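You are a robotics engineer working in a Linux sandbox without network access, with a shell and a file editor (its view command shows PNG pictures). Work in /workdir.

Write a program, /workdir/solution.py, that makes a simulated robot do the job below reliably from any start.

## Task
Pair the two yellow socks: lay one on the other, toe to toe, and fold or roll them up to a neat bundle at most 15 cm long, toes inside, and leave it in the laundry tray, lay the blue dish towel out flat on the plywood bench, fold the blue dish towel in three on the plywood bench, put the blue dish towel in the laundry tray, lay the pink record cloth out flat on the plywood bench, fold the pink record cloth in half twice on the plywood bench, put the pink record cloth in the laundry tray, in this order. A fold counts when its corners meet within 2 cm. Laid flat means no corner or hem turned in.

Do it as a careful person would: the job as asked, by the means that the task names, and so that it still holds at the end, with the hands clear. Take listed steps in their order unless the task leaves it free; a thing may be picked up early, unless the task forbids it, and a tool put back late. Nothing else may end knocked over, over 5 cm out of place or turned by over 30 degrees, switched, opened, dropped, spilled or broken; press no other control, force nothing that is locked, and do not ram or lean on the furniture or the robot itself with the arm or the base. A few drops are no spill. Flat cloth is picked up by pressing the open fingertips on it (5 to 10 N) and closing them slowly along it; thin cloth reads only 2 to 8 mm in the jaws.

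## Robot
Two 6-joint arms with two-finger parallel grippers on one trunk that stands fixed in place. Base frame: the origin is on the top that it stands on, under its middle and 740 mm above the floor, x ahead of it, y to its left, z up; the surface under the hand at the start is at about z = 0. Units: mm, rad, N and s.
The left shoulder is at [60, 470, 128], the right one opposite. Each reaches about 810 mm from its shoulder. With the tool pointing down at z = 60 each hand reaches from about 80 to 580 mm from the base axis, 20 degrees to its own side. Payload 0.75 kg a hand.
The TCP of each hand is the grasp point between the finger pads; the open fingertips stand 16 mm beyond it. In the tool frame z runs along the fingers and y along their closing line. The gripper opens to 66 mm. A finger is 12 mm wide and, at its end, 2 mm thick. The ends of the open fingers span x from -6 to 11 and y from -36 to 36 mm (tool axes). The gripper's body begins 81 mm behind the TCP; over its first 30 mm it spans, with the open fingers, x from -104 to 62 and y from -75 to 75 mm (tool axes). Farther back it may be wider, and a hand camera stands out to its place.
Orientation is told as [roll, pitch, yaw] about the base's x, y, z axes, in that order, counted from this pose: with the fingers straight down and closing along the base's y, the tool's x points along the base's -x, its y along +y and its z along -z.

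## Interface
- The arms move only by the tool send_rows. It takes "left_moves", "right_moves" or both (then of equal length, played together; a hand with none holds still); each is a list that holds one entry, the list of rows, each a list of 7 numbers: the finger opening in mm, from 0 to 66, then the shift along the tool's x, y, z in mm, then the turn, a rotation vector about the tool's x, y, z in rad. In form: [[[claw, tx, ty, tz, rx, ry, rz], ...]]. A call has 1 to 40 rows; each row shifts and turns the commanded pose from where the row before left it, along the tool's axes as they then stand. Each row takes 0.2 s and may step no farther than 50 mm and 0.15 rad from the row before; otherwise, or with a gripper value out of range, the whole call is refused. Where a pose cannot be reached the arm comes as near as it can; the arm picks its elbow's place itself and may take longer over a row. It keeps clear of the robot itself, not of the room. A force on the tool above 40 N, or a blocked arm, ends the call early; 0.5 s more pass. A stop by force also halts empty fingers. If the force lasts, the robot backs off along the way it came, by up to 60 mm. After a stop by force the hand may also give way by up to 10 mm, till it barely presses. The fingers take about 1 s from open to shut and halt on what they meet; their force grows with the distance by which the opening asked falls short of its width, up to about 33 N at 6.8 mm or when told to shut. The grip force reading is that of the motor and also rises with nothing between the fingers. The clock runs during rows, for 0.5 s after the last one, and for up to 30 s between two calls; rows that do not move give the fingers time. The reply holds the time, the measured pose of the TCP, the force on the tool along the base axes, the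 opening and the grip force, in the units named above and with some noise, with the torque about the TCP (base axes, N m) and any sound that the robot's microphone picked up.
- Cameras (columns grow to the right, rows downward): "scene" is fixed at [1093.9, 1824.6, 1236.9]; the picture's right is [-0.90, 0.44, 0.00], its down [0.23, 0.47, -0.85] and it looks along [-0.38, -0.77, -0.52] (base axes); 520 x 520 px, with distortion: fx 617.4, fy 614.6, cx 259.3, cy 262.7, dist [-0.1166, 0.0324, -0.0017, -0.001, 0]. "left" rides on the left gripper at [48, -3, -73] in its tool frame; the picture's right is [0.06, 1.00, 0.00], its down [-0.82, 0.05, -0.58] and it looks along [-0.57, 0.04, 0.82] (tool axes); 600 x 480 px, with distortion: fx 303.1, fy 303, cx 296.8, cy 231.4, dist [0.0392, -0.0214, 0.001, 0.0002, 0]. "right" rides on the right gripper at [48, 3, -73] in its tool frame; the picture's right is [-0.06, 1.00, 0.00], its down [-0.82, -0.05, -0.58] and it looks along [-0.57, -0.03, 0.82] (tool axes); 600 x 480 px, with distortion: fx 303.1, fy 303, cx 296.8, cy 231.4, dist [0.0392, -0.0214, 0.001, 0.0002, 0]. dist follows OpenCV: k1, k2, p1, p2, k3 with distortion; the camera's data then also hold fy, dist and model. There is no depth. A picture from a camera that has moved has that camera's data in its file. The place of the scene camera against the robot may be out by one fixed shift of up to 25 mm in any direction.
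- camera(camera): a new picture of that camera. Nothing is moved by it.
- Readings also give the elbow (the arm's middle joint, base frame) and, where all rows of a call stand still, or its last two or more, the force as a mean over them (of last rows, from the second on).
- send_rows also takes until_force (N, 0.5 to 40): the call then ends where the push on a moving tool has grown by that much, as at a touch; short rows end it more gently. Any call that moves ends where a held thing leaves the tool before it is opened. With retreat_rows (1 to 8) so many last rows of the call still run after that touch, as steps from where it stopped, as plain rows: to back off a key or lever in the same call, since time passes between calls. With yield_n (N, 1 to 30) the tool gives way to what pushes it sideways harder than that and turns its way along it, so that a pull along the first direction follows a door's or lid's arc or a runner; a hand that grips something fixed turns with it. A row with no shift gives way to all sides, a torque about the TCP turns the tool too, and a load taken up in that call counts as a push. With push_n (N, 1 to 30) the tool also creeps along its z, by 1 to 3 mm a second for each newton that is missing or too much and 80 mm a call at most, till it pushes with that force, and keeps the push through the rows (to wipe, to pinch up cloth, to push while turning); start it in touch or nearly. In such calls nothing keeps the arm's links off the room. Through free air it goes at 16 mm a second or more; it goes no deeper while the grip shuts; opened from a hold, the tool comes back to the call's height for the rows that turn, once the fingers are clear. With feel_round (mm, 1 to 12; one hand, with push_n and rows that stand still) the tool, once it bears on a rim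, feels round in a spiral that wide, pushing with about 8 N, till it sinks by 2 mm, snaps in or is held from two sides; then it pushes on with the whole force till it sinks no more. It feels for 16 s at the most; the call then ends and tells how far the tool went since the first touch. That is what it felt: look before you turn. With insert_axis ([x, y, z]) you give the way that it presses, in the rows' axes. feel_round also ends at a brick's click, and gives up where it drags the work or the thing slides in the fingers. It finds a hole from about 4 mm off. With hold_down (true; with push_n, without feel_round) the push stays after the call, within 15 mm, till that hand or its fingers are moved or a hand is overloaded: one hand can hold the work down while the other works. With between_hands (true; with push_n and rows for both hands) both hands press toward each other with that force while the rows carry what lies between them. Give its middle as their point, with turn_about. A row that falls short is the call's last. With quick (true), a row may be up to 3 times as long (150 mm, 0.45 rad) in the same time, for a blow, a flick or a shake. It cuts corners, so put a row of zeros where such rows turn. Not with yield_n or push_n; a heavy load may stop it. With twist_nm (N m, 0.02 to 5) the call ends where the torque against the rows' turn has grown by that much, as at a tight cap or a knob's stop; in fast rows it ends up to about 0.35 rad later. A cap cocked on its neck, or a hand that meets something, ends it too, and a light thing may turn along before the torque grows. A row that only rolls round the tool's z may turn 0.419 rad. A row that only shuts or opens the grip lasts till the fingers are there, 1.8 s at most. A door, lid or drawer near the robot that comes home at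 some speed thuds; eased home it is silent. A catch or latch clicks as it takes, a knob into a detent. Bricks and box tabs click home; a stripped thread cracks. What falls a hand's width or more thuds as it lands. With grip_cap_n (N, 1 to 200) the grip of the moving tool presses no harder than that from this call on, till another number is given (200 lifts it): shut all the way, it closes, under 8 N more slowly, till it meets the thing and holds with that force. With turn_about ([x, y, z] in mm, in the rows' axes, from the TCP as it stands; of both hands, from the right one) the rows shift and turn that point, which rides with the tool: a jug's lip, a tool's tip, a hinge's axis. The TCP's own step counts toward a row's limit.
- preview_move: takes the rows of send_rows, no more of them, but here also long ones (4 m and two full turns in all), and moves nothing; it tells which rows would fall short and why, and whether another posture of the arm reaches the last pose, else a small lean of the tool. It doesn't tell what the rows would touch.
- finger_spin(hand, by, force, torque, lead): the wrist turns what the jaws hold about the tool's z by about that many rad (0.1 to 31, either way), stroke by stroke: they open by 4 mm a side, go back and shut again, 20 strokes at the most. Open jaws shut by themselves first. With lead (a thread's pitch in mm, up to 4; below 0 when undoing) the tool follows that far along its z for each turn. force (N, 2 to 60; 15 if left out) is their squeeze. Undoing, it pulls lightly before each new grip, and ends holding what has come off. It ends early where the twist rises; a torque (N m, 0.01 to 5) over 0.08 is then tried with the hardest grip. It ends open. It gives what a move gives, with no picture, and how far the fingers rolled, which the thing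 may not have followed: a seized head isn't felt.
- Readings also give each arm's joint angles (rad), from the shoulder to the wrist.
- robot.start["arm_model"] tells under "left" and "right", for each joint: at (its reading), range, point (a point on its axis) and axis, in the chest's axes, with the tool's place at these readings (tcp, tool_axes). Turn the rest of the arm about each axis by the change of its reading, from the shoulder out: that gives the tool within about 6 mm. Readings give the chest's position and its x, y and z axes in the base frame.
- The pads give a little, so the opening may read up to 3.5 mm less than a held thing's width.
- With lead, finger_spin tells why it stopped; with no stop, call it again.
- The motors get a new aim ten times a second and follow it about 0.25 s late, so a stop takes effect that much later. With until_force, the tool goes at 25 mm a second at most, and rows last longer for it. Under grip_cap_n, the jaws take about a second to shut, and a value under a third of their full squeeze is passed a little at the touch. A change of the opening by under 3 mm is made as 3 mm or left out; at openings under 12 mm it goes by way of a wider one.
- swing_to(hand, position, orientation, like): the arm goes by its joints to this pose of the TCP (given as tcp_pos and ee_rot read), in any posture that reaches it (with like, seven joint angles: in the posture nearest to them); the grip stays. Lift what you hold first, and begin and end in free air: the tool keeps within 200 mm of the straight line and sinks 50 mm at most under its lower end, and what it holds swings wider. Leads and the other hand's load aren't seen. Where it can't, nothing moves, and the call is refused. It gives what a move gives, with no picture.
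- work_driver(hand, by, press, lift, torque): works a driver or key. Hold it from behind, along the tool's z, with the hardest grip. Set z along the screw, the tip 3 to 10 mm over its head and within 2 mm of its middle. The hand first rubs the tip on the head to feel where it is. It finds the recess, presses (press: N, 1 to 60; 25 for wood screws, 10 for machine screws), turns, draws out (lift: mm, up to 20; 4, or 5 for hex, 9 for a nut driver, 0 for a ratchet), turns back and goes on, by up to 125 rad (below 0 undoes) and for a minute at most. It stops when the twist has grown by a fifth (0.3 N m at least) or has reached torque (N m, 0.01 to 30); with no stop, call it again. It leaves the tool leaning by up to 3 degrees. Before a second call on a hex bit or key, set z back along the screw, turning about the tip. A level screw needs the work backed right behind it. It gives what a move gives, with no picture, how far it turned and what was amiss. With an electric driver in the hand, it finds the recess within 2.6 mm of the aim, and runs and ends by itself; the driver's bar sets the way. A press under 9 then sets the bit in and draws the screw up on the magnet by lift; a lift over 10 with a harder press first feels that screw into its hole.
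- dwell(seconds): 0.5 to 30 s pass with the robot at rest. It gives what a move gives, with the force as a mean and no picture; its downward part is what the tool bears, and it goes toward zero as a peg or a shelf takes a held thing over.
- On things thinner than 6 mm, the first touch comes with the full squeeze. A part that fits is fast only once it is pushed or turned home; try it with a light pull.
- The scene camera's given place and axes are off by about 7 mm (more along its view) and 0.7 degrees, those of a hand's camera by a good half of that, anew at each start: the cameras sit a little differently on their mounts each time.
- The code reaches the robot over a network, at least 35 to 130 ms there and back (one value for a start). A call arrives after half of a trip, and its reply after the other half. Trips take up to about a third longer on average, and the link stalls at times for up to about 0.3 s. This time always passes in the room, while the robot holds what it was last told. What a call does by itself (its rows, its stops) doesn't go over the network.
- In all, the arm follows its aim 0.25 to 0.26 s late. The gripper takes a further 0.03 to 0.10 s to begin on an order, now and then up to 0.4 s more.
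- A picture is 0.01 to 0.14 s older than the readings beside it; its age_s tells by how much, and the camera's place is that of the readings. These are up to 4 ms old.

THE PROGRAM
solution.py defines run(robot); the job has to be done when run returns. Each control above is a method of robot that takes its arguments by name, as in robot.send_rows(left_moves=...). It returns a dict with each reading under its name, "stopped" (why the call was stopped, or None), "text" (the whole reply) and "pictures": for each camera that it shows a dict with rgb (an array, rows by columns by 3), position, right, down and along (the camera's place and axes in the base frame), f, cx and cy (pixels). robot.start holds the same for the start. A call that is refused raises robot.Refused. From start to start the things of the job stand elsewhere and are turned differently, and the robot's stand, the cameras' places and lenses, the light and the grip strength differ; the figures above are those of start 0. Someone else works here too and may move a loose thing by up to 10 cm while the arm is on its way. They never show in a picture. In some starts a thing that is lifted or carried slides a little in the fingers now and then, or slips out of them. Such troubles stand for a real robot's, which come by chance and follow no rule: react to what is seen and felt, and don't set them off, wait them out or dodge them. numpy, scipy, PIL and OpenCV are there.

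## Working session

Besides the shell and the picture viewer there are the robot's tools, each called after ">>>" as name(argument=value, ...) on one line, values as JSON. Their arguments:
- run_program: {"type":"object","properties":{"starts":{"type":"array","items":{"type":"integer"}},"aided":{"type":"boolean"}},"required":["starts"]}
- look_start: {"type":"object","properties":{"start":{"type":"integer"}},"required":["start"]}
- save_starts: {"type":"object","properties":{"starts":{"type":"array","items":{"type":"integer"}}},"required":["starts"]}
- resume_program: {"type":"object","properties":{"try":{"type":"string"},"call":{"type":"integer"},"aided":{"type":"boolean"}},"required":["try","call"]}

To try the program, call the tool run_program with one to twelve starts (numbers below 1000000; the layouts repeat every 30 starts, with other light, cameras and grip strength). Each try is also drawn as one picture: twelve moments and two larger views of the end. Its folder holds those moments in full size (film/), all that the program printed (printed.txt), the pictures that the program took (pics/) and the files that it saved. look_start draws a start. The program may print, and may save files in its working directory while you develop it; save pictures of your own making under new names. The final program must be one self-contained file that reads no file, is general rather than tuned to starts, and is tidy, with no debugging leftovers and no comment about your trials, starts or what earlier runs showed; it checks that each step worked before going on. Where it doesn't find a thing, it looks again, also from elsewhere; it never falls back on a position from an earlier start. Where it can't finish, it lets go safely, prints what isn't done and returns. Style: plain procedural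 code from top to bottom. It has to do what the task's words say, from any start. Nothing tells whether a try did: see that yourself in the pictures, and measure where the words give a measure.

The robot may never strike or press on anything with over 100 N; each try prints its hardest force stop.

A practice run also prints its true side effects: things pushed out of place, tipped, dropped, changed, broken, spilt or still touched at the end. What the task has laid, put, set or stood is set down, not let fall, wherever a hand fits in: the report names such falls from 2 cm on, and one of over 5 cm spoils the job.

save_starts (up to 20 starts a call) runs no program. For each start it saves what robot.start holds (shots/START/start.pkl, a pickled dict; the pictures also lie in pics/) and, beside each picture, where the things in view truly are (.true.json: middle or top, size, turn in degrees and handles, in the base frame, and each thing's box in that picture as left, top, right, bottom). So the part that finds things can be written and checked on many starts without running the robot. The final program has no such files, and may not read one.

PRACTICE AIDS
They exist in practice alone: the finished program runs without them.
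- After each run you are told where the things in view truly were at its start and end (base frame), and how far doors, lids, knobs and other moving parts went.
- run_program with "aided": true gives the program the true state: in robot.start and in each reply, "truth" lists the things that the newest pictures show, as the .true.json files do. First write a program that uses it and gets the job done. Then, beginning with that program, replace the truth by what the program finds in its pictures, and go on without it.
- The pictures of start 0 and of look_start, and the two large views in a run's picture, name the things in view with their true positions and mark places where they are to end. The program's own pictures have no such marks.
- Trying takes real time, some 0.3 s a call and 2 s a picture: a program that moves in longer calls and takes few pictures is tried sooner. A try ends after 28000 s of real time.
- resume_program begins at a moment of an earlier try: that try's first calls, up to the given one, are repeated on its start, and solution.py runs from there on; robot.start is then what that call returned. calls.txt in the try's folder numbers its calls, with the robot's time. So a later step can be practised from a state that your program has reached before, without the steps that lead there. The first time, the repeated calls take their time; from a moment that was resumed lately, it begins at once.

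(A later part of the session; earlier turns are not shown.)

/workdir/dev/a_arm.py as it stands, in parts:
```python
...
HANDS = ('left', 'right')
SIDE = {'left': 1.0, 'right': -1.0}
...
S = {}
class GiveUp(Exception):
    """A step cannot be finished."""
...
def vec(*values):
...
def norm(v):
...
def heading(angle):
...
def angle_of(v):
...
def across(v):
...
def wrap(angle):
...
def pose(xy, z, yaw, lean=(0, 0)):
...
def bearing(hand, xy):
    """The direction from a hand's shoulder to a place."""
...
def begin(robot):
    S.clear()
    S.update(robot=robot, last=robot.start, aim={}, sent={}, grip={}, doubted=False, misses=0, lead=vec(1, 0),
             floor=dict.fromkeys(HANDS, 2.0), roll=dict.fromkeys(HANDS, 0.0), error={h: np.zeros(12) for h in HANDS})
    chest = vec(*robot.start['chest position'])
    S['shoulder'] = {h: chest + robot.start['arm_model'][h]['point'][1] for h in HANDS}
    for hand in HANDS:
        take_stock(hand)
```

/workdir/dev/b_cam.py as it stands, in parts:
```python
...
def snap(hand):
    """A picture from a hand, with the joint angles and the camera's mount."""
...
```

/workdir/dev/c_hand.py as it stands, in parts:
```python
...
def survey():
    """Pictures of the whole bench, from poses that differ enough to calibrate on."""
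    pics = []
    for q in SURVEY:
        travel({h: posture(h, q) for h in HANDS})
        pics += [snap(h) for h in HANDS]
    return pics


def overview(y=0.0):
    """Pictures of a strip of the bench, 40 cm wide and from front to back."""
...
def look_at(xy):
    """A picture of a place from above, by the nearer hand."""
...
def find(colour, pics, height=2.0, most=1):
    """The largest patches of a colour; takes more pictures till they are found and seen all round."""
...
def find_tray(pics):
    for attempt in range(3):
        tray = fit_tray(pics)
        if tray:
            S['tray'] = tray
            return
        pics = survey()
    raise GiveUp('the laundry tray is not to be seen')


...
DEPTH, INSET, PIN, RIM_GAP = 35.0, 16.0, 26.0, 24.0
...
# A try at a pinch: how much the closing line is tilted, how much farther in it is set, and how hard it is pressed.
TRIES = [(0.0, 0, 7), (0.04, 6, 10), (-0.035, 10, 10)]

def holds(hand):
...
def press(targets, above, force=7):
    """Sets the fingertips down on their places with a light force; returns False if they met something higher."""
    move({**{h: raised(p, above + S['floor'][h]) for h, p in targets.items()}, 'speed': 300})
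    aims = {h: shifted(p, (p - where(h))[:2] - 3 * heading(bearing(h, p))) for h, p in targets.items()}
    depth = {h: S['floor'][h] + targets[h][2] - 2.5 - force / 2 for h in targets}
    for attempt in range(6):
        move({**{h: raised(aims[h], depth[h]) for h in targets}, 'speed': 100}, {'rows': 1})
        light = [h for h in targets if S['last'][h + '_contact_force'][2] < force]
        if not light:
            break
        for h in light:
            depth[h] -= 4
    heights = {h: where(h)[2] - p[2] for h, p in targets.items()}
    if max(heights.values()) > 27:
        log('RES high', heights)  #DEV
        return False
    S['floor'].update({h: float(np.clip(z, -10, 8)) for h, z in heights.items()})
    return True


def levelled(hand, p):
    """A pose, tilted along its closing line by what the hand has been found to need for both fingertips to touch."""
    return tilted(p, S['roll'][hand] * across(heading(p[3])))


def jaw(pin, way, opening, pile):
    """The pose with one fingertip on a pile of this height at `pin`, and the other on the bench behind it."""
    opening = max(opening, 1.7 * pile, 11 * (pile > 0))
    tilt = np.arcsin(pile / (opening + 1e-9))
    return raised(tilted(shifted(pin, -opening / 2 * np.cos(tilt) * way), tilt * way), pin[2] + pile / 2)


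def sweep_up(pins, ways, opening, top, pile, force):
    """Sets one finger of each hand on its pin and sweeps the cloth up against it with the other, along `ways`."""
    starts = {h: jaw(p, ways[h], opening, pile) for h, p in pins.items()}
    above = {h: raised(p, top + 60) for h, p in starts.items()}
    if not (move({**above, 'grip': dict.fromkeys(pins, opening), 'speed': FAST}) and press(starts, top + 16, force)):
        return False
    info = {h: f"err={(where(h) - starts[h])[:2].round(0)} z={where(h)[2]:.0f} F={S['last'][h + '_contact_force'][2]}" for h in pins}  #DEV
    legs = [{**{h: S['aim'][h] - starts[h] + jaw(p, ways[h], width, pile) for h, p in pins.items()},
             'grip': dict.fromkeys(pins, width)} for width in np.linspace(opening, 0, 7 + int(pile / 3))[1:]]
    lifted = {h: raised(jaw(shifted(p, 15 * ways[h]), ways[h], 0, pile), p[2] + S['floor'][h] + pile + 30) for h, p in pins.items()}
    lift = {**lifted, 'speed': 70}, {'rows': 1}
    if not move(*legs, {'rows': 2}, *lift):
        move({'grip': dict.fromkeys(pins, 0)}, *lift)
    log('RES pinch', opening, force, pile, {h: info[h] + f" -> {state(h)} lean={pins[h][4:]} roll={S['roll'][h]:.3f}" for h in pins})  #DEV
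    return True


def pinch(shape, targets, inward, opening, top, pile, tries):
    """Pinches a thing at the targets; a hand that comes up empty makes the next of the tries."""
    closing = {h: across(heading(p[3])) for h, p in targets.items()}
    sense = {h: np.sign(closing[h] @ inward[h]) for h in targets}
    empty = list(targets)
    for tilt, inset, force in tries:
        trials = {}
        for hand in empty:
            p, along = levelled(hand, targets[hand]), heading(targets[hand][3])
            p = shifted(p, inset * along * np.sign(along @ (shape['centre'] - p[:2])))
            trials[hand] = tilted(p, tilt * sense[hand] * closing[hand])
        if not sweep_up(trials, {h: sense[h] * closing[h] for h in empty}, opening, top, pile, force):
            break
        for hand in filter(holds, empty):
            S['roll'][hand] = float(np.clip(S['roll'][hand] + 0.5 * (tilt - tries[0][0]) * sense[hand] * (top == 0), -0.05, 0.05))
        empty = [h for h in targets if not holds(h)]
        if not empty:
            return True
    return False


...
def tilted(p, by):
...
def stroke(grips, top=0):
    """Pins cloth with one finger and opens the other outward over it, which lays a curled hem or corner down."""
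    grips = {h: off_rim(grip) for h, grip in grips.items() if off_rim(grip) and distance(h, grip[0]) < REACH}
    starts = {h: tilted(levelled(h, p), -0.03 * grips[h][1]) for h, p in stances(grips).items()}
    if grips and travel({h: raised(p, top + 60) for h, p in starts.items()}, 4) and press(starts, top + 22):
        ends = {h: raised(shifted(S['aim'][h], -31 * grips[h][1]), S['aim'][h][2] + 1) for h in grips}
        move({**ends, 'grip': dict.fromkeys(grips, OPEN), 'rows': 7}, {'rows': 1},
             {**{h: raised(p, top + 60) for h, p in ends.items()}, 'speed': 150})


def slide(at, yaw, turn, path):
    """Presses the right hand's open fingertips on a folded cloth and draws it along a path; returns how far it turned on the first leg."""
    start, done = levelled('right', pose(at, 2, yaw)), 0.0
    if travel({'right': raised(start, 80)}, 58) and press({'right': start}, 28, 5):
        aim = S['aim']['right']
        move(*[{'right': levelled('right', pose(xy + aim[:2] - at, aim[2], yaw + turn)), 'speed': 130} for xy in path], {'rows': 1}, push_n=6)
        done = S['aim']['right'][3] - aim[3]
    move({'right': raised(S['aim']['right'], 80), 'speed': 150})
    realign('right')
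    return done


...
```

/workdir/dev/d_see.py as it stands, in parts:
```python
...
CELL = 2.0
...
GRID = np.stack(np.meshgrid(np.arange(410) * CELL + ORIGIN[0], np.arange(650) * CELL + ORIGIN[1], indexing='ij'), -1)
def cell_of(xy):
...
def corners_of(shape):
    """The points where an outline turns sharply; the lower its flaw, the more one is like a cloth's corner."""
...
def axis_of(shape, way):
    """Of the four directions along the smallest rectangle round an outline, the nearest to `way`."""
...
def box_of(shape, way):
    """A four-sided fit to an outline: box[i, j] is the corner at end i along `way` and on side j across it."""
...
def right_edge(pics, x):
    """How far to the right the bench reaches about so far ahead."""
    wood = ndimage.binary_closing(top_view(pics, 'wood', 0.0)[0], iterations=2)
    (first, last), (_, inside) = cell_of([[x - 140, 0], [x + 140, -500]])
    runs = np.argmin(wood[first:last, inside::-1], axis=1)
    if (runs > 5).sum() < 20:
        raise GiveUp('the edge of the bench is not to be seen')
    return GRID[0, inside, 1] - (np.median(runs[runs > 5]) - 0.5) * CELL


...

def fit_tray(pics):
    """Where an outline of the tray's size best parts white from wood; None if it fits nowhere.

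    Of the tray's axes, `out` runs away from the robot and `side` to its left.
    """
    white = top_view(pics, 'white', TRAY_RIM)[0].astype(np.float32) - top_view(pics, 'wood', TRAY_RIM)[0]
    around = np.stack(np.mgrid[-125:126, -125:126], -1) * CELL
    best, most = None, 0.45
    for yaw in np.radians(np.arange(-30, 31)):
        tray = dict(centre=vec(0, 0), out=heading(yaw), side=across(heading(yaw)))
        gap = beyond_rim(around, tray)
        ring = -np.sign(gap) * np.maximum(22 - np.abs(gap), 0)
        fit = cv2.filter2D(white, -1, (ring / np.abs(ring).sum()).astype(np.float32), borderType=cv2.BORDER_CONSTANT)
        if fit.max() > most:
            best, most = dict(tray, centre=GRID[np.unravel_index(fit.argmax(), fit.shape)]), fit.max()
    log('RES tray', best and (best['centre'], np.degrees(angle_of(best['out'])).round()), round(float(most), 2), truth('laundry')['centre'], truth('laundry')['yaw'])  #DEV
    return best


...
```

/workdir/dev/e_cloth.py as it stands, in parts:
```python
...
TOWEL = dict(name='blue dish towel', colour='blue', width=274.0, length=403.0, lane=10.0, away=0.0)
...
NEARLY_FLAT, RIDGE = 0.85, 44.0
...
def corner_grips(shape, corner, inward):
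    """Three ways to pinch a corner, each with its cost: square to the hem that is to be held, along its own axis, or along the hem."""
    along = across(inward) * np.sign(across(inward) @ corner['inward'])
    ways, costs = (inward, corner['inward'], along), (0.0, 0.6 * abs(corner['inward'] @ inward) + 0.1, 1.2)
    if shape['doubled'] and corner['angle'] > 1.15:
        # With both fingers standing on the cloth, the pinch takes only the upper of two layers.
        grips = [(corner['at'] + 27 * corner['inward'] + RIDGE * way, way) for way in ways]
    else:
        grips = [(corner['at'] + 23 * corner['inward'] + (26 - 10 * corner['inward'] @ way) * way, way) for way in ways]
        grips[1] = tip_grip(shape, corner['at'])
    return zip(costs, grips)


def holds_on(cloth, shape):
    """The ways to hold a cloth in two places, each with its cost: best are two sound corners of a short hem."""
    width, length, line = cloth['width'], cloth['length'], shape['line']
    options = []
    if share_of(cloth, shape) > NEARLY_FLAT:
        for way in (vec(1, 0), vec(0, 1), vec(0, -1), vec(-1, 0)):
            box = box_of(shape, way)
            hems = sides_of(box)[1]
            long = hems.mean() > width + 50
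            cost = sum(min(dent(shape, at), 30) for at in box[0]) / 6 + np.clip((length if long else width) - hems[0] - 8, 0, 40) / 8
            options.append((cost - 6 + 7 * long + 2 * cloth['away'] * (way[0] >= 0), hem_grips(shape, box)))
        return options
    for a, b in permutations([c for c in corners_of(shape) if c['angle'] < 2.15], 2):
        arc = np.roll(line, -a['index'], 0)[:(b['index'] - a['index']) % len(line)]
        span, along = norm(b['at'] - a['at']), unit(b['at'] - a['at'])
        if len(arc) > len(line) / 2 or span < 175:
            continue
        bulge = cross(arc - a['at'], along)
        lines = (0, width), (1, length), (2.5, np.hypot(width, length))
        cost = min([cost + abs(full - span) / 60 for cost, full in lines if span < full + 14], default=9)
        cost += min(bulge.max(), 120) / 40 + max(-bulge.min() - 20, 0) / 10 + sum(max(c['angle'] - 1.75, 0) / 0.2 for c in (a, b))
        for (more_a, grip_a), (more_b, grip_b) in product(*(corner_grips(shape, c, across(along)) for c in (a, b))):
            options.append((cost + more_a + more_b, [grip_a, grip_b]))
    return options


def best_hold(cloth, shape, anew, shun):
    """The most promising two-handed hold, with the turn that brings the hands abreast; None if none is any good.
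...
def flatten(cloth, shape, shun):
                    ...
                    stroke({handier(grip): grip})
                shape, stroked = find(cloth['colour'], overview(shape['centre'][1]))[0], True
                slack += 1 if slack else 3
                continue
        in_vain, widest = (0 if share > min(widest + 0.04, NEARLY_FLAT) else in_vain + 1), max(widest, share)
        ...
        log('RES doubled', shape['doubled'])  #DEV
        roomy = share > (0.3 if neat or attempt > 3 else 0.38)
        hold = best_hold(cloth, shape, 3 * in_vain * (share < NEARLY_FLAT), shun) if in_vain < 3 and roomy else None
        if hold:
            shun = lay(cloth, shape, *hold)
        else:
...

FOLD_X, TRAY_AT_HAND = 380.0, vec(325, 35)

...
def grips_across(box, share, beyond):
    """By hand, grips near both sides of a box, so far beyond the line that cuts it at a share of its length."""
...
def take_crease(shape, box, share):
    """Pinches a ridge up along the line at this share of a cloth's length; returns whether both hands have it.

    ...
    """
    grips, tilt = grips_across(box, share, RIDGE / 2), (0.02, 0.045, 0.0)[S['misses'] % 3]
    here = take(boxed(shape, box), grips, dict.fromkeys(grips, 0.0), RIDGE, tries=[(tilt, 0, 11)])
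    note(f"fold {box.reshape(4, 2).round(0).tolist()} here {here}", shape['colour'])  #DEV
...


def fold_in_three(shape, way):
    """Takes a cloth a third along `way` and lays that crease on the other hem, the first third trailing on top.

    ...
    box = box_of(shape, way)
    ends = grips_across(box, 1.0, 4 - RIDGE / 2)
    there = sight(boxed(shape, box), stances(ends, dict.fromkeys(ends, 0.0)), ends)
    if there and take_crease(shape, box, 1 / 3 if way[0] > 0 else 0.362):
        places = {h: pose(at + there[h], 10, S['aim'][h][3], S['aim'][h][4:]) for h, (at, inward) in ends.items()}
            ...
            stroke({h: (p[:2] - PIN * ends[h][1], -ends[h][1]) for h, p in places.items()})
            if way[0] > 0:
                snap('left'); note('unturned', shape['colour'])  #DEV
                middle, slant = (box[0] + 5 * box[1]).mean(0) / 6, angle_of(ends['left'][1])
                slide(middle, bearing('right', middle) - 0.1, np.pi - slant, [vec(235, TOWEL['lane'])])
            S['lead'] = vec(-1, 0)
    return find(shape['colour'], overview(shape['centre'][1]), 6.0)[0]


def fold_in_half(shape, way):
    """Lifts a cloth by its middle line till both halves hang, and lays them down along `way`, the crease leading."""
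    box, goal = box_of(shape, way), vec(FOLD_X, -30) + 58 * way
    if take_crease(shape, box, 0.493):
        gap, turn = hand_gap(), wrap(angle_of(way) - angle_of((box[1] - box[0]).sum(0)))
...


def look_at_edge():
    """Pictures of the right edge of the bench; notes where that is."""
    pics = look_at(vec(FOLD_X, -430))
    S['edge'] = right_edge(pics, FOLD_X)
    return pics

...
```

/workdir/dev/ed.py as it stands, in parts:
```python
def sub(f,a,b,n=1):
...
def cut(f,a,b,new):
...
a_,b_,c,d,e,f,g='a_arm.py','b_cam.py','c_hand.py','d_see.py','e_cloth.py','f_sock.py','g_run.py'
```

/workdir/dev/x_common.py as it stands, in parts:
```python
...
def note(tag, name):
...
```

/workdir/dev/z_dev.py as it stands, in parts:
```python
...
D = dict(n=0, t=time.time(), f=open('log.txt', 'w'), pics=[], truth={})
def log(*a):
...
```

```bash
cd /workdir/dev; cat x17.py x_common.py z_dev.py; cat ed.py; grep -n "levelled\|'roll'\|TRIES\|tries" f_sock.py a_arm.py x*.py | head -30
```

```text
def main(robot):
    keep_truth(robot.start); D['cap'] = 540
    s = int(np.argmin([norm(vec(*c) - xy(truth('laundry')['centre'])) for c in REF])) if any('laundry' in n for n in D['truth']) else -1
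    log('RES', s)
    if s in (0, 1, -1): return whole(robot)
    s, pics = setup(robot)
    clear_socks()
    if s in (3, 5, 7, 9):
        heap = xy(truth('blue')['centre']); park(RECORD_CLOTH, look_at(xy(truth('pink')['centre'])))
        fold_away(TOWEL, fold_towel, look_at(heap)); log('RES done b', S['last']['time_s'])
        return
    dump('right', xy(truth('blue')['centre']), vec(300, 30)); overview(); dump('left', xy(truth('blue')['centre']), in_tray(-95, 30))
    fold_away(RECORD_CLOTH, fold_record_cloth, look_at(xy(truth('pink')['centre']))); log('RES done p', S['last']['time_s'])

import traceback
TUNE = dict(back=45, tries=2, more=1)
RNG = np.random.default_rng(int(time.time() * 1000) % 100000)
def probe(tag, grips, top):
    if top or not grips or not D['truth']: return
    snap(list(grips)[0]); allc = np.array([c for n, v in D['truth'].items() if 'cloth' in n or 'towel' in n for t in v for c in t['own_corners']])
    out = []
    for h, (at, inward) in grips.items():
        d = allc[:, :2] - at; near = np.argsort(np.linalg.norm(d + 50 * inward, axis=1))[:2]
        out.append(h[0] + ' ' + ' '.join(f"({-d[k] @ inward:.0f},{d[k] @ across(inward):.0f},{allc[k, 2]:.0f})" for k in near if norm(d[k] + 50 * inward) < 70))
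    log('RES probe', tag, *out)
def run(robot):
    try: main(robot)
    except Exception: log(traceback.format_exc()); log('RES crashed', traceback.format_exc().split('\n')[-2]); print('crashed, see log')
    log('RES end wall', time.strftime('%H:%M:%S'))
def setup(robot):
    begin(robot); keep_truth(robot.start)
    pics = survey(); calibrate(pics); learn_bench(pics); keep('survey', pics); find_tray(pics)
    return int(np.argmin([norm(vec(*c) - xy(truth('laundry')['centre'])) for c in REF])), pics
def corners(name): return np.array(truth(name)['own_corners'])
def xy(t): return vec(*t[:2])
def state(h): return f"{S['last'][h+'_opening']}/{S['last'][h+'_gripper_force']}"
def note(tag, name):
    log('RES', tag, 'view', len(D['pics']), 't', S['last']['time_s'], *[f"{np.array(t['own_corners']).astype(int).tolist()} open {t['lies_open']} top {t['top_z']} size {t.get('size')}" for n, v in D['truth'].items() if name in n for t in v])
def judge(tag, shape):
    box = box_of(shape, vec(1, 0)); c = box.reshape(4, 2)
    off = [(xy(p) - min(c, key=lambda q: norm(q - xy(p)))).round(0).astype(int).tolist() for p in corners(shape['colour'])]
    note(f"{tag} sides {np.array(sides_of(box)).round(0).tolist()} off {off}", shape['colour'])
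def dump(h, p, goal, z=50):
    T = stance(h, p, bearing(h, p)); travel({h: raised(T, 110)}); sweep_up({h: T}, {h: vec(0, 0)}, 60, 40, 0, 7)
    carry({h: pose(p, 260, S['aim'][h][3]), 'speed': 400}, {h: pose(goal, 300, 0), 'speed': 400}, {h: pose(goal, z, 0), 'speed': 300}); let_go([h], 60)
def clear_socks():
    for t in list(D['truth']['yellow sock']):
        p = (xy(t['neck']) + xy(t['own_corners'][1])) / 2 if t['lies_open'] > 0.9 else xy(t['centre']); dump('left', p, in_tray(85, 90))
def restore(robot):
    import base64
    key = min(STATE, key=lambda k: norm(STATE[k][1] - vec(*robot.start['left_tcp_pos'], *robot.start['right_tcp_pos'])) + abs(STATE[k][2] - robot.start['time_s']))
    old, D['truth'], D['n0'], pics = pickle.loads(base64.b64decode(STATE[key][0])); log('RES restored', key, 'wall', time.strftime('%H:%M:%S'))
    for p in pics: p['rgb'] = cv2.imdecode(p['rgb'], 1)
    S.clear(); S.update(old); S.update(robot=robot, last=robot.start)
    f = np.full((480, 600), 255, np.uint8)
    for o in FINGER_OUTLINES: cv2.fillPoly(f, [np.array(o)], 0)
    S['free'] = dict(left=f, right=f); return key, pics
def peek(tag, hands=HANDS):
    for h in hands:
        D['k'] = D.get('k', 0) + 1
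        im = np.ascontiguousarray(snap(h)['rgb'][60:330, 130:460, ::-1])
        cv2.putText(im, f"{tag} {h[0]} {state(h)} z{where(h)[2]:.0f}", (3, 14), 0, 0.5, (0, 0, 255), 1); cv2.imwrite(f"p{D['k']:03d}.png", im)

import time, pickle
np.set_printoptions(precision=2, suppress=True, linewidth=200)
D = dict(n=0, t=time.time(), f=open('log.txt', 'w'), pics=[], truth={})
def log(*a):
    print(*a, file=D['f'], flush=True)
KNOWN=('time_s','left_','right_','chest','left joints','right joints')
def trace_move(hands, sent, n):
    r = S['last']; D['n'] += 1
    log(f"[{D['n']}] rows={n} t={r['time_s']} real={time.time()-D['t']:.0f} {r['stopped'] or ''}", *[l for l in r['text'].split('\n') if not l.startswith(KNOWN)],
        *[f"| {h[0]} {where(h)[:3].round(0)} {where(h)[3:]} lag{(read_pose(h)[0]-sent[h][0]).round(0)} Fz={r[h+'_contact_force'][2]} op={r[h+'_opening']}/{r[h+'_gripper_force']}" for h in hands])
    keep_truth(r)
    if r['time_s'] > D.get('cap', 1e9): raise SystemError('time cap')
def keep_truth(r):
    for t in r.get('truth') or []:
        D['truth'].setdefault(t['name'], [])
    seen = {}
    for t in r.get('truth') or []: seen.setdefault(t['name'], []).append(t)
    D['truth'].update(seen)
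def trace_snap(hand, r):
    D['n'] += 1; keep_truth(r); log(f"[{D['n']}] cam {hand}")
def truth(name, k=0):
    return [v for n, v in D['truth'].items() if name in n][0][k]
def tlog(name):
    for n, v in D['truth'].items():
        if name in n:
            for t in v: log('    TRUE', n, 'c', t['centre'], 'own', t['own_corners'], 'open', t['lies_open'], 'top', t['top_z'])
def keep(tag, pics):
    D['pics'].append(1)
    with open(f"v{len(D['pics']):03d}_{tag}.pkl", 'wb') as f:
        pickle.dump(dict(pics=[dict({k: v for k, v in p.items() if isinstance(k, str)}, rgb=cv2.imencode('.png', p['rgb'])[1]) for p in pics], truth=dict(D['truth']), n=D['n'], n0=D.get('n0', 0),
                     S={k: v for k, v in S.items() if k not in ('robot', 'last', 'free')}), f)
def sub(f,a,b,n=1):
    s=open(f).read(); assert s.count(a)>=1,(f,a); open(f,'w').write(s.replace(a,b) if n==0 else s.replace(a,b,n))
def cut(f,a,b,new):
    s=open(f).read(); i=s.index(a); j=s.index(b,i); open(f,'w').write(s[:i]+new+s[j:])
a_,b_,c,d,e,f,g='a_arm.py','b_cam.py','c_hand.py','d_see.py','e_cloth.py','f_sock.py','g_run.py'
a_arm.py:26:    """Counts tries at a step, for as long as there is time."""
x13.py:13:    start = levelled('right', pose(at, 0, angle_of(way) - np.pi / 2))
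x15.py:2:    start = levelled(hand, pose(at, 0, angle_of(way) + np.pi / 2))
x_common.py:3:TUNE = dict(back=45, tries=2, more=1)
```

```bash
cd /workdir/dev; mkdir -p old15; cp a_arm.py b_cam.py d_see.py c_hand.py e_cloth.py f_sock.py g_run.py old15/
python3 - <<'EOF'
from ed import *
# pressing bends the wrist
sub(c,"TRIES = [(0.0, 0, 7), (0.04, 6, 10), (-0.035, 10, 10)]","TRIES = [(0.0, 0, 7), (0.025, 6, 10), (-0.025, 10, 10)]\n\n# How far (rad) each newton of pressing tilts a hand, and which way from its arm's own direction.\nGIVE, GIVE_ASIDE = 0.0019, 0.41")
sub(c,"""    depth = {h: S['floor'][h] + targets[h][2] - 2.5 - force / 2 for h in targets}
""","""    aims = {h: tilted(p, -GIVE * force * heading(bearing(h, p) + SIDE[h] * GIVE_ASIDE)) for h, p in aims.items()}
    depth = {h: S['floor'][h] + targets[h][2] - 2.5 - force / 2 for h in targets}
""")
cut(c,"def levelled(hand, p):","def jaw(pin","")
sub(c," roll={S['roll'][h]:.3f}"," roll=0.000")
sub(c,"p, along = levelled(hand, targets[hand]), heading(targets[hand][3])","p, along = targets[hand], heading(targets[hand][3])")
cut(c,"        for hand in filter(holds, empty):","        empty = [h for h in targets if not holds(h)]","")
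sub(c,"tilted(levelled(h, p), -0.03 * grips[h][1])","tilted(p, -0.03 * grips[h][1])")
sub(c,"start, done = levelled('right', pose(at, 2, yaw)), 0.0","start, done = pose(at, 2, yaw), 0.0")
sub(c,"levelled('right', pose(xy + aim[:2] - at, aim[2], yaw + turn))","pose(xy + aim[:2] - at, aim[2], yaw + turn, aim[4:])")
sub(a_,"floor=dict.fromkeys(HANDS, 2.0), roll=dict.fromkeys(HANDS, 0.0), error","floor=dict.fromkeys(HANDS, 2.0), error")
# ridge
sub(e,"FOLD_X, TRAY_AT_HAND = 380.0, vec(325, 35)","FOLD_X, TRAY_AT_HAND, CREASE = 380.0, vec(325, 35), 60.0")
sub(e,"grips_across(box, share, RIDGE / 2), (0.02, 0.045, 0.0)[S['misses'] % 3]","grips_across(box, share, CREASE / 2), (0.0, -0.012, 0.012)[S['misses'] % 3]")
sub(e,"dict.fromkeys(grips, 0.0), RIDGE, tries=","dict.fromkeys(grips, 0.0), CREASE, tries=")
sub(e,"grips_across(box, 1.0, 4 - RIDGE / 2)","grips_across(box, 1.0, 4 - CREASE / 2)")
sub(e,"1 / 3 if way[0] > 0 else 0.362","0.331 if way[0] > 0 else 0.347")
sub(e,"take_crease(shape, box, 0.493)","take_crease(shape, box, 0.49)")
sub(e,"""    box = box_of(shape, way)
    ends = grips_across""","""    next_crease()  #DEV
    box = box_of(shape, way)
    ends = grips_across""")
sub(e,"""    box, goal = box_of(shape, way), vec(FOLD_X, -30) + 58 * way
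""","""    next_crease()  #DEV
    box, goal = box_of(shape, way), vec(FOLD_X, -30) + 58 * way
""")
# half turn
sub(e,"def fold_in_three(shape, way):",'''def turn_round(colour, middle, turn):
    """Slides a folded strip round by about half a turn, till it lies crosswise before the robot; returns it."""
    yaw = bearing('right', middle) - 0.1
    for attempt in range(4):
        slide(middle, yaw, turn, [vec(235, TOWEL['lane'])])
        shape = find(colour, overview(TOWEL['lane']), 6.0)[0]
        lengthwise = max((axis_of(shape, way) for way in np.eye(2)), key=lambda axis: np.ptp(shape['line'] @ axis))
        middle, turn = shape['centre'], wrap(np.pi - 2 * angle_of(lengthwise)) / 2
        note(f"turned rest {turn:.2f}", colour)  #DEV
        if abs(turn) < 0.12:
            break
        yaw = -turn / 2
    return shape


def fold_in_three(shape, way):''')
cut(e,"            if way[0] > 0:\n                snap","    return find(shape['colour'], overview(shape['centre'][1]), 6.0)[0]\n\n\ndef fold_in_half","""            S['lead'] = vec(-1, 0)
            if way[0] > 0:
                snap('left'); note('unturned', shape['colour'])  #DEV
                return turn_round(shape['colour'], (box[0] + 5 * box[1]).mean(0) / 6, np.pi - angle_of(ends['left'][1]))
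""")
# holds
sub(e,"def holds_on(cloth, shape):",'''def pairs_on(shape, reach):
    """Pairs of places to hold, in the order of the outline: two corners, or a sharp one and the first point so far from it."""
    corners = [c for c in corners_of(shape) if c['angle'] < 2.15]
    pairs = list(permutations(corners, 2))
    for corner in corners:
        order = np.roll(np.arange(len(shape['line'])), -corner['index'])
        far = order[np.linalg.norm(shape['line'][order] - corner['at'], axis=1) > reach]
        if len(far) and corner['angle'] < 1.8:
            ahead, behind = (dict(at=shape['line'][i], index=i, angle=0.0, inward=None) for i in far[[0, -1]])
            pairs += [(corner, ahead), (behind, corner)]
    return pairs


def holds_on(cloth, shape):''')
sub(e,"for a, b in permutations([c for c in corners_of(shape) if c['angle'] < 2.15], 2):","for a, b in pairs_on(shape, width - INSET):")
sub(e,"""        lines = (0, width), (1, length), (2.5, np.hypot(width, length))
        cost = min([cost + abs(full - span) / 60 for cost, full in lines if span < full + 14], default=9)
""","""        cost = min([cost + abs(full - span) / 60 for cost, full in ((0, width), (1, length)) if span < full + 14], default=9)
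""")
sub(e,"""    along = across(inward) * np.sign(across(inward) @ corner['inward'])
""","""    if corner['inward'] is None:
        at = corner['at'] + DEPTH * inward
        return [(2.7, (at, inward))] if all(shape['mask'][cell_of(at + side * across(inward))] for side in (-10, 10)) else []
    along = across(inward) * np.sign(across(inward) @ corner['inward'])
""")
sub(e,'''"""Three ways to pinch a corner, each with its cost: square to the hem that is to be held, along its own axis, or along the hem."""''','''"""Ways to pinch a corner, each with its cost: square to the hem that is to be held, along its own axis, or along the hem."""''')
cut(e,"        roomy = share >","        if hold:\n            shun","        hold = best_hold(cloth, shape, 3 * in_vain * (share < NEARLY_FLAT), shun) if in_vain < 3 and share > 0.3 else None\n")
# tray prior, edge retry
sub(d,"def fit_tray(pics):","def fit_tray(pics, last):")
sub(d,"""    Of the tray's axes, `out`""","""    Near where it was `last` seen a poorer fit will do, since cloth may cover its rim. Of the tray's axes, `out`""")
sub(d,"""    best, most = None, 0.45
""","""    near = 0.15 * (np.linalg.norm(GRID - last['centre'], axis=-1) < 120) if last else 0
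    best, most = None, 0.45
""")
sub(d,"fit = cv2.filter2D(white,","fit = near + cv2.filter2D(white,")
sub(c,"tray = fit_tray(pics)","tray = fit_tray(pics, S.get('tray'))")
sub(d,'''"""How far to the right the bench reaches about so far ahead."""''','''"""How far to the right the bench reaches about so far ahead; None if that is not seen."""''')
sub(d,"""    if (runs > 5).sum() < 20:
        raise GiveUp('the edge of the bench is not to be seen')
    return GRID[0, inside, 1] - (np.median(runs[runs > 5]) - 0.5) * CELL""","""    return GRID[0, inside, 1] - (np.median(runs[runs > 5]) - 0.5) * CELL if (runs > 5).sum() >= 20 else None""")
sub(e,"""    pics = look_at(vec(FOLD_X, -430))
    S['edge'] = right_edge(pics, FOLD_X)
    return pics""","""    pics = []
    for x in FOLD_X + vec(0, -90, 90):
        pics += look_at(vec(x, -430))
        S['edge'] = right_edge(pics, x)
        if S['edge'] is not None:
            return pics
    raise GiveUp('the edge of the bench is not to be seen')""")
open('x_common.py','a').write('''
def next_crease():
    global CREASE
    D['nc'] = D.get('nc', D.get('layout', 0)) + 1
    CREASE = (60.0, 44.0, 60.0)[D['nc'] % 3]; log('RES crease', CREASE)
''')
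sub('x17.py',"    log('RES', s)\n","    log('RES', s); D['layout'] = s\n")
EOF
grep -n "Near where" -A2 d_see.py; cat r6.py | head -60; grep -n "fit_tray" *.py | grep -v old | head
```

```text
228:    Near where it was `last` seen a poorer fit will do, since cloth may cover its rim. Of the tray's axes, `out` runs away from the robot and `side` to its left.
229-    """
230-    white = top_view(pics, 'white', TRAY_RIM)[0].astype(np.float32) - top_view(pics, 'wood', TRAY_RIM)[0]
"""r6.py RUNS: ridge pinches: measured tilt of the closing line vs miss and how much each side was drawn in"""
import re,glob,sys,numpy as np,ast
from scipy.spatial.transform import Rotation as Ro
def cs(l):
    m=re.search(r'view (\d+) t (\S+) (\[\[.*?\]\]) open (\S+) top (\S+)',l); return m and np.array(ast.literal_eval(m.group(3)))
def hands(l): return {m[0]:(np.array(m[1].split(),float),np.array(m[2].split(),float),float(m[3])) for m in re.findall(r'\| ([lr]) \[([^\]]*)\] \[([^\]]*)\] lag\[[^\]]*\] Fz=(\S+)',l)}
rows=[]
for R in sys.argv[1:]:
  for d in sorted(glob.glob('/workdir/runs/%s_start*'%R),key=lambda d:int(d.split('start')[1])):
    L=open(d+'/log.txt').read().split('\n'); flat=None
    for i,l in enumerate(L):
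        w=l.split()
        if not l.startswith('RES'): continue
        if w[1] in('skew','flatten'): flat=cs(l); n=0
        if w[1]=='pinch' and w[2]=='44.0' and flat is not None:
            n+=1
            if n==1:
                pr=hands(L[i-2]); up=hands(L[i-1]); op={h:float(o) for h,o in re.findall(r"'([lr])\w+': '[^']*-> (\S+?)/",l)}
                cmd={h:np.array(o.split(),float) for h,o in re.findall(r"'([lr])\w+': '[^']*lean=\[([^\]]*)\]",l)}
        if w[1]=='fold' and flat is not None and n>=1 and len(pr)==2 and len(up)==2:
            held=cs(l); bx=np.array(ast.literal_eval(l.split('fold ')[1].split(' here')[0])); way=np.sign(bx[2,0]-bx[0,0]); c0=flat; m=c0.mean(0)
            big=max(np.linalg.norm(a-b) for a in c0 for b in c0)>420
            for h in 'lr':
                try: a,b=[[j for j in range(4) if ((c0[j,0]-m[0])*way>0)==lead and (c0[j,1]>m[1])==(h=='l')][0] for lead in (0,1)]
                except IndexError: continue
                ax=(c0[b]-c0[a])[:2]; ax=ax/np.linalg.norm(ax)
                yaw=pr[h][1][0]; cl=np.array([-np.sin(yaw),np.cos(yaw)]); cl*=np.sign(cl@ax)
                t=pr[h][1][1:]@cl
                aim=(pr[h][0][:2]-c0[a,:2])@ax; rest=(c0[b,:2]-pr[h][0][:2])@ax
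                ok='here {' in l and n==1
                ha=(up[h][0][:2]-held[a,:2])@ax; hb=(held[b,:2]-up[h][0][:2])@ax
                rows.append((t,'%s %s%s%s meas %+.3f cmd %+.3f F %2.0f x %3.0f op %.1f'%(d.split('/')[-1].replace('_start',':'),'B' if big else 'P','A' if way>0 else 'T',h,t,cmd[h]@cl,pr[h][2],pr[h][0][0],op[h])+(' lossA %3.0f lossB %3.0f diff %+3.0f'%(aim-ha,rest-hb,(rest-hb)-(aim-ha)) if ok else ''),op[h],((rest-hb)-(aim-ha)) if ok else np.nan,h,way,cmd[h]@cl))
            flat=None
rows.sort(key=lambda r:r[0])
if len(sys.argv)<4:
    for r in rows: print(r[1])
T=np.array([r[0] for r in rows]); M=np.array([r[2]<0.4 for r in rows]); Df=np.array([r[3] for r in rows]); C=np.array([r[6] for r in rows]); W=np.array([r[5] for r in rows]); H=np.array([r[4]=='l' for r in rows])
print('meas-cmd mean/sd',[(h,w,np.mean((T-C)[(H==h)&(W==w)]).round(3),np.std((T-C)[(H==h)&(W==w)]).round(3)) for h in (1,0) for w in (1,-1)])
for w in (1,-1):
  for lo,hi in zip([-1,-.025,-.015,-.005,.005,.015,.025,.04],[-.025,-.015,-.005,.005,.015,.025,.04,1]):
    k=(T>=lo)&(T<hi)&(W==w)
    if k.any(): print('A' if w>0 else 'T',lo,hi,'n',k.sum(),'miss',M[k].sum(),'diff',np.round(np.nanmean(Df[k])) if np.isfinite(Df[k]).any() else '',np.sort(Df[k][np.isfinite(Df[k])]).round().astype(int).tolist())
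c_hand.py:103:        tray = fit_tray(pics, S.get('tray'))
d_see.py:225:def fit_tray(pics, last):
```

```bash
cd /workdir/dev; cat f_sock.py; cat x7.py; cat dry.py | head -80
```

```text
# ---------------------------------------------------------------- the socks

SOCK_DEPTH, PAIR_DEPTH, BUNDLE_DEPTH, SOCK_HEIGHT = 40.0, 46.0, 50.0, 5.0
NEAR_LANE, FAR_LANE = 175.0, 390.0


def find_socks(pics):
    """The socks, told apart even where they just touch; one patch only where they overlap."""
    found = find('yellow', pics, SOCK_HEIGHT, 2)
    if sum(s['area'] for s in found) < 30000 and len(found) == 1:
        found = find('yellow', survey(), SOCK_HEIGHT, 2)
    whole = found[0]
    room = ndimage.distance_transform_edt(whole['mask']) * CELL
    for waist in range(6, 34, 3) if len(found) == 1 and whole['area'] > 33000 else ():
        labels, count = ndimage.label(room > waist)
        cores = 1 + np.argsort(-np.bincount(labels.ravel())[1:])[:2]
        if count > 1 and (labels == cores[1]).sum() > 30:
            first, second = (ndimage.distance_transform_edt(labels != k) for k in cores)
            return [{**whole, **shape_of(whole['mask'] & part, whole['known'])} for part in (first <= second, first > second)]
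    return found


def ends_of(shape):
    """By hand, the end of a long thing on its side and the way from there into the thing; None for a heap."""
    line, body = shape['line'], GRID[shape['mask']]
    tips = [shape['centre']]
    for turn in range(3):
        tips.append(line[np.linalg.norm(line - tips[-1], axis=1).argmax()])
    if norm(tips[-1] - tips[-2]) < 260:
        return None
    ends = []
    for tip in sorted(tips[-2:], key=lambda p: -p[1]):
        near = body[np.linalg.norm(body - tip, axis=1) < 140]
        inward = unit(near.mean(0) - tip)
        for turn in range(3):
            along = near @ inward - (near @ inward).min()
            first, second = (near[np.abs(along - depth) < 18].mean(0) for depth in (36, 80))
            inward = unit(second - first)
        ends.append((first - (first @ inward - (near @ inward).min()) * inward, inward))
    return dict(zip(HANDS, ends))


def deep_in(end, depth):
    return end[0] + depth * end[1], end[1]


def bend_of(shape):
    """The middle of a flat sock at its heel, and the way in which the heel juts out."""
    ends = ends_of(shape)
    normal = across(unit(ends['left'][0] - ends['right'][0]))
    off = (shape['line'] - ends['left'][0]) @ normal
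    heel = np.abs(off).argmax()
    bulge = normal * np.sign(off[heel])
    return shape['line'][off * np.sign(off[heel]) > abs(off[heel]) - 6].mean(0) - 40 * bulge, bulge


def lies_across(sock):
    """Whether a sock lies stretched out from left to right."""
    ends = ends_of(sock)
    return bool(ends) and ends['left'][0][1] - ends['right'][0][1] > 265 and 18000 < sock['area'] < 34000


def is_flat(sock, slack=0.0):
    """Whether a sock lies stretched out from left to right, with no twist in it."""
    if not lies_across(sock) or sock['area'] < 23500 - 500 * slack:
        return False
    room = ndimage.distance_transform_edt(sock['mask']) * CELL
    labels = ndimage.label(room > 25 - slack)[0]
    cores = [set(labels[np.linalg.norm(GRID - deep_in(end, 55)[0], axis=-1) < 25]) - {0} for end in ends_of(sock).values()]
    return bool(cores[0] & cores[1])


def ribbing(pic, end):
    """How clearly a picture shows lengthwise ribs, about 8 mm apart, near the end of a sock."""
    steps = np.arange(-32, 32) * 0.8
    along, over = np.meshgrid(*[np.fft.fftfreq(64, 0.8)] * 2, indexing='ij')
    ribs = (np.abs(np.hypot(along, over) - 0.125) < 0.03) & (np.abs(along) < 0.7 * np.abs(over))
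    peaks = []
    for depth in (18, 32):
        flat = end[0] + (depth + steps[:, None, None]) * end[1] + steps[None, :, None] * across(end[1])
        u, v = project(pic, np.dstack([flat, np.full((64, 64), SOCK_HEIGHT)]))
        rgb = cv2.remap(pic['rgb'].astype(np.float32), u, v, cv2.INTER_LINEAR) + 2
        grey = np.log(rgb[..., :2].sum(-1))
        inside = ndimage.binary_erosion(likeness(cv2.GaussianBlur(rgb, (0, 0), 2), pic['hand'], 'yellow') > 0, iterations=3)
        fine = np.clip(grey - cv2.GaussianBlur(grey, (0, 0), 3), -0.05, 0.05) * inside
        peaks.append(np.abs(np.fft.fft2(fine * np.outer(np.hanning(64), np.hanning(64))))[ribs].max())
    return max(peaks)


def toe_hand(sock):
    """The hand on whose side the toe lies: the other end shows the ribs of the cuff."""
    ends = ends_of(sock)
    views = stances({h: deep_in(end, 25) for h, end in ends.items()}, dict.fromkeys(HANDS, 0.0))
    ribs = {pic['hand']: ribbing(pic, ends[pic['hand']]) for pic in look({h: backed(p, 150) for h, p in views.items()})}
    t = min(D['truth']['yellow sock'], key=lambda t: norm(xy(t['centre']) - sock['centre']))  #DEV
    log('RES ribs', {h: round(float(v), 1) for h, v in ribs.items()}, 'true toe', min(HANDS, key=lambda h: norm(ends[h][0] - xy(t['own_corners'][0]))))  #DEV
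    return min(ribs, key=ribs.get)


def cuff_of(sock):
    """The end of a sock that shows the ribs of the cuff, however it lies; None if none does."""
    if ends_of(sock):
        return ends_of(sock)[other(toe_hand(sock))]
    pic, line = look_at(sock['centre'])[0], sock['line']
    ends = np.array([(line[i], across(unit(line[(i + 8) % len(line)] - line[i - 8]))) for i in range(0, len(line), 5)])
    ribs = ndimage.uniform_filter1d([ribbing(pic, end) for end in ends], 5, mode='wrap')
    at, inward = ndimage.uniform_filter1d(ends, 5, axis=0, mode='wrap')[ribs.argmax()]
    log('RES cuff', at, inward, ribs.max().round(1), np.median(ribs).round(1))  #DEV
    return (at, unit(inward)) if ribs.max() > 8.5 else None


def move_sock(sock, goals, bulge, z):
    """Lifts a sock by both ends and lays them on the goals, turning it over if its heel should jut the other way."""
    ends = ends_of(sock)
    over = np.pi * np.sign(bulge[0]) * (bend_of(sock)[1] @ bulge < 0)
    turns = {h: wrap(angle_of(goals[h][1]) - angle_of(ends[h][1])) - SIDE[h] * over for h in HANDS}
    grips = {h: off_rim(deep_in(ends[h], SOCK_DEPTH), 58) for h in HANDS}
    if None in grips.values():
        trail_sock(sock, FAR_LANE, 'left')
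        return False
    if not take(sock, grips, turns, 58, top=15):
        return False
    depths = {h: norm(grips[h][0] - ends[h][0]) for h in HANDS}
    places = {h: moved_to(h, deep_in(goals[h], depths[h])[0], z, turns[h]) for h in HANDS}

    def stage(off, height):
        return {h: raised(shifted(p, off * bulge), z + height) for h, p in places.items()}
    legs = [{**stage(off, height), 'speed': 150} for off, height in ((85, 100), (50, 55), (8, 16))]
    if not set_down(hoist(stage(100, 140)) + [{'rows': 2}] + legs, places, 34):
        return False
    stroke({h: deep_in(goals[h], depths[h] + 15) for h in HANDS}, z)
    return True


def trail_sock(sock, lane, side, shun=None):
    """Draws a sock out along a lane toward a hand's side: by its cuff, or by a tip away from the places to shun."""
    cuff = cuff_of(sock) if shun is None else None
    grip = cuff and off_rim(deep_in(cuff, SOCK_DEPTH))
    if not grip or min(effort(h, grip) for h in HANDS) == np.inf:
        grip = best_tip(sock, HANDS, shun or ())[1]
    hand = 'left' if effort('left', grip) < 2 else handier(grip)
    goal = vec(lane, SIDE[side] * (min(215, tray_edge() - 40) if hand == side else 145))
    trail(sock, hand, grip, goal, vec(0, 385 * SIDE[side]), 315)
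    return goal


def gap_between(a, b):
    """How far each cell of the second patch lies from the first."""
    return ndimage.distance_transform_edt(~a['mask'])[b['mask']] * CELL


def stack_socks(pics):
    """Lays one sock flat in the middle of the bench and the other on it, toe to toe; returns the pair and its toe side."""
    toe, last, slack = None, vec(0, 0), 0.0
    for attempt in attempts(24):
        socks = sorted(find_socks(pics), key=lambda s: (is_flat(s, slack) and s['centre'][0] > NEAR_LANE + 60, s['centre'][0]))
        base, second = socks[-1], socks[0]
        shun = [last] if attempt % 4 == 3 else None
        note(f"socks {[(int(s['area']), is_flat(s, slack), s['centre'].round(0).tolist()) for s in socks]} toe {toe}", 'sock')  #DEV
        if len(socks) == 1:
            lane = FAR_LANE if base['line'][:, 0].min() < NEAR_LANE + 30 else NEAR_LANE
            toe, last = None, trail_sock(base, lane, 'left', [last])
        elif not is_flat(base, slack):
            toe, last, slack = None, trail_sock(base, FAR_LANE, 'left', shun), slack + 2
        else:
            toe = toe or toe_hand(base)
            ends, (bend, bulge) = ends_of(base), bend_of(base)
            middle = (ends['left'][0] + ends['right'][0]) / 2
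            turn = wrap(np.pi / 2 - angle_of(ends['left'][0] - ends['right'][0]))
            goal = vec(FAR_LANE - 40 * np.sign(bulge[0]), min(40 * SIDE[toe], tray_edge() - 225))
            if norm(goal - middle) + 100 * abs(turn) > (60 if gap_between(base, second).min() > 30 else 25):
                goals = {h: (goal + turned(at - middle, turn), turned(inward, turn)) for h, (at, inward) in ends.items()}
                toe = toe if move_sock(base, goals, turned(bulge, turn), 8) else None
            elif not lies_across(second) or toe_hand(second) != toe:
                last = trail_sock(second, NEAR_LANE, other(toe), shun)
            elif move_sock(second, ends, bulge, 12):
                pair = find('yellow', overview(), 8.0)[0]
                note(f"paired {pair['area']} {base['area']} {(gap_between(base, pair) > 22).sum() * 4}", 'sock')  #DEV
                if lies_on(pair, base):
                    return pair, toe
                toe = None
        pics = overview(60)
    raise GiveUp('the socks do not lie on each other')


def lies_on(pair, base):
    """Whether two socks together cover little more than the lower one did."""
    return ends_of(pair) is not None and (gap_between(base, pair) > 22).sum() * CELL ** 2 < 600


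def fold_socks(pair, toe):
    """Folds the feet onto the legs and the cuffs over the feet; returns the bundle, or what came of it."""
    for attempt in range(4):
        ends = ends_of(pair)
        if not ends:
            break
        grip, cuff = deep_in(ends[toe], PAIR_DEPTH), ends[other(toe)][0]
        leg = unit(cuff - bend_of(pair)[0])
        turn = wrap(angle_of(leg) - angle_of(grip[1]))
        if take(pair, {toe: grip}, {toe: turn}, 64, 15, 4.0):
            flip({toe: moved_to(toe, cuff - (PAIR_DEPTH + 40) * leg, 20, turn)}, 40)
        pair = find('yellow', overview(), 14.0)[0]
        note(f"foot folded {size_of(pair)}", 'sock')  #DEV
    for attempt in range(4):
        width, length = size_of(pair)
        if not (width < 125 and 175 < length < 255):
            break
        grip, behind = end_grip(pair, -leg, PAIR_DEPTH)
        hand = other(toe)
        if take(pair, {hand: grip}, {hand: 0.0}, 64, 25, 4.0):
            goal = grip[0] + (behind - PAIR_DEPTH + 18) * grip[1]
            if flip({hand: moved_to(hand, goal, 28)}, 40):
                stroke({hand: (goal - 18 * grip[1], -grip[1])}, 30)
        pair = find('yellow', overview(), 22.0)[0]
        note(f"bundle {size_of(pair)}", 'sock')  #DEV
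    return pair


def is_bundle(shape):
    width, length = size_of(shape)
    return width < 122 and length < 140 and np.linalg.norm(shape['line'][:, None] - shape['line'], axis=-1).max() < 152


def put_in_tray(bundle):
    """Takes the bundle by its left end and lays it in the far left corner of the tray; returns it anew."""
    find_tray(tray_pictures())
    way = S['tray']['side']
    for attempt in range(4):
        grip, behind = end_grip(bundle, vec(0, -1), BUNDLE_DEPTH)
        turn = wrap(angle_of(-way) - angle_of(grip[1]))
        if take(bundle, {'left': grip}, {'left': turn}, OPEN, 45, 15.0):
            goal = in_tray(92, 92) + (behind - BUNDLE_DEPTH) / 2 * way
            spread({'left': leaning_back('left', moved_to('left', goal, TRAY_FLOOR + 19.5, turn), way)}, 110 * way, behind + 20, 60)
            pics = tray_pictures()
            find_tray(pics)
            return find('yellow', pics, bundle['height'] + TRAY_FLOOR)[0]
        bundle = find('yellow', look_at(bundle['centre']), bundle['height'])[0]
    return bundle


def pair_socks(pics):
    """Makes a bundle of the socks and puts it in the tray; begins anew where a step comes out badly."""
    for attempt in attempts(6):
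        pair, toe = stack_socks(pics)
        bundle = fold_socks(pair, toe)
        if is_bundle(bundle):
            bundle = put_in_tray(bundle)
            note(f"in tray {size_of(bundle)} {beyond_rim(bundle['line'], S['tray']).max():.0f}", 'sock')  #DEV
            if is_bundle(bundle) and lies_in_tray(bundle):
                return
        pics = survey()
    raise GiveUp('the socks do not stay in a bundle')
def main(robot):
    s, pics = setup(robot); log('RES', s)
    import sys
    if 'pink' in sys.argv:
        sh = find('pink', overview())[0]
        for w in (1, -1): fold_in_half(sh, vec(w, 0))
        is_folded(sh, ((0, 0), (500, 500)), [vec(x, y) for x in (-1, 1) for y in (1, -1)], np.inf); bend_elbow('right')
    if 'blue' in sys.argv:
        sh = find('blue', overview())[0]; sh = dict(sh); fold_in_three(sh, vec(1, 0)); globals()['move_tray'] = lambda c, o: S.update(tray=dict(centre=vec(560, 10), out=vec(1, 0), side=vec(0, 1))); m = sh['mask'] & (GRID[..., 0] < 310); sh.update(shape_of(m, sh['known'])); globals()['drift'] = lambda *a: vec(0, 0); tow_into_tray(sh); print(flaws_of(TOWEL, find('blue', overview())[0], 0))
    if 'edge' in sys.argv:
        sh = find('pink', look_at(vec(400, -440)))[0]; real = overhang
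        def oh(shape, locate, way, goal):
            try: return real(shape, locate, way, goal)
            except GiveUp: return shape, (vec(380, -550), vec(0, 1))
        globals()['overhang'] = oh; fold_over(sh, vec(-1, 0))
        def ft(p): pass
        globals()['find_tray'] = ft; f0 = find
        S['tray'] = dict(S['tray'], out=vec(1, 0), side=vec(0, 1))
        lift_into_tray(sh, vec(-1, 1))
"""dry run against a kinematic stand-in with a still, painted bench, to catch crashes"""
import sys,pickle,json,os,numpy as np,runpy,cv2
from scipy.spatial.transform import Rotation as Rot
s=sys.argv[1]; st=pickle.load(open(f'/workdir/shots/{s}/start.pkl','rb'))
st['truth']=json.load(open(f'/workdir/shots/{s}/pics/000_scene.true.json'))['things']
os.makedirs('/tmp/dry',exist_ok=True); os.chdir('/tmp/dry')
g=runpy.run_path('/workdir/solution.py'); G=g['run'].__globals__
R0=np.diag([-1.,1,-1])
bench=np.zeros((900,1400,3),np.uint8); bench[:]=(190,160,115); bench[:,:150]=(90,90,95)
def paint(pts,c): cv2.fillPoly(bench,[np.int32([(y+700,x) for x,y in pts])],c)
paint([(280,280),(630,280),(630,600),(280,600)],(225,225,225))
for a in sys.argv[2:]:
    if a=='blue': paint([(160,-130),(560,-130),(560,145),(160,145)],(60,100,160)); paint([(250,-200),(330,-200),(330,-380),(250,-380)],(175,95,115))
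    if a=='pink': paint([(190,-65),(440,-65),(440,185),(190,185)],(175,95,115))
    if a=='half': paint([(212,-95),(342,-95),(342,165),(212,165)],(175,95,115))
    if a=='edge': paint([(335,-590),(465,-590),(465,-330),(335,-330)],(175,95,115))
    if a=='heap': paint([(520,-180),(620,-240),(600,-400),(550,-447),(500,-330)],(60,100,160)); paint([(250,-200),(330,-170),(350,-380),(250,-380)],(175,95,115))
    if a=='sock':
        paint([(250,-200),(330,-200),(330,-380),(250,-380)],(175,95,115))
        cv2.polylines(bench,[np.int32([(y+700,x) for x,y in [(420,-165),(330,-51),(400,120)]])],False,(200,160,50),75)
        cv2.polylines(bench,[np.int32([(y+700,x) for x,y in [(170,-30),(180,230)]])],False,(200,160,50),65)
def frames(r,h): return np.array(r[h+'_tcp_pos'],float),Rot.from_euler('xyz',r[h+'_ee_rot']).as_matrix()@R0
class Robot:
    Refused=RuntimeError
    def __init__(s): s.start=st; s.r=dict(st,text='')
    def send_rows(s,**k):
        r=dict(s.r)
        for h in ('left','right'):
            for row in k.get(h+'_moves',[[]])[0]:
                m=3 if k.get('quick') else 1
                assert np.linalg.norm(row[1:4])<=50*m and np.linalg.norm(row[4:])<=0.15*m and 0<=row[0]<=66,row
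                p,R=frames(r,h); p=p+R@row[1:4]; R=R@Rot.from_rotvec(row[4:]).as_matrix()
                r[h+'_tcp_pos']=p; r[h+'_ee_rot']=Rot.from_matrix(R@R0).as_euler('xyz'); q=G['inverse'](h,p,R); q[[0,3,5]]*=-G['SIDE'][h]
                r[h+'_joint angles']=np.insert(q,2,0); r[h+'_opening']=max(row[0],2); r[h+'_contact_force']=[0,0,10]; r[h+'_gripper_force']=20*(row[0]==0)
        r['time_s']=round(r['time_s']+0.55+0.2*len(k.get('left_moves',k.get('right_moves'))[0]),1); s.r=r; return r
    def swing_to(s,**k): return s.r
    def camera(s,camera):
        if camera=='scene': return st
        c=dict(st['pictures'][camera]); p0,R_0=frames(st,camera); p,R=frames(s.r,camera); M=R@R_0.T
        c['position']=p+M@(np.array(c['position'])-p0)
        for k in ('right','down','along'): c[k]=M@c[k]
        u,v=np.meshgrid(np.arange(600.),np.arange(480.)); d=((u-c['cx'])/c['f'])[...,None]*c['right']+((v-c['cy'])/c['f'])[...,None]*c['down']+c['along']
        P=c['position']+d*(c['position'][2]/np.maximum(-d[...,2:],1e-3)); c['dist']=[0]*5
        c['rgb']=cv2.remap(bench,np.float32(P[...,1]+700),np.float32(P[...,0]),1)
        return dict(pictures={camera:c},truth=st['truth'])
def cal(p):
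    f=np.full((480,600),255,np.uint8)
    for o in G['FINGER_OUTLINES']: cv2.fillPoly(f,[np.array(o)],0)
    G['S']['free']=dict(left=f,right=f)
G['calibrate']=cal; G['keep']=lambda*a:0
def lw(p): G['S']['wood']={h:np.log(np.array([192,117])/162) for h in ('left','right')}
G['learn_bench']=lambda p:(lw(p),G['S'].update(bench=np.ones((410,650),bool)))
g['run'](Robot())
```

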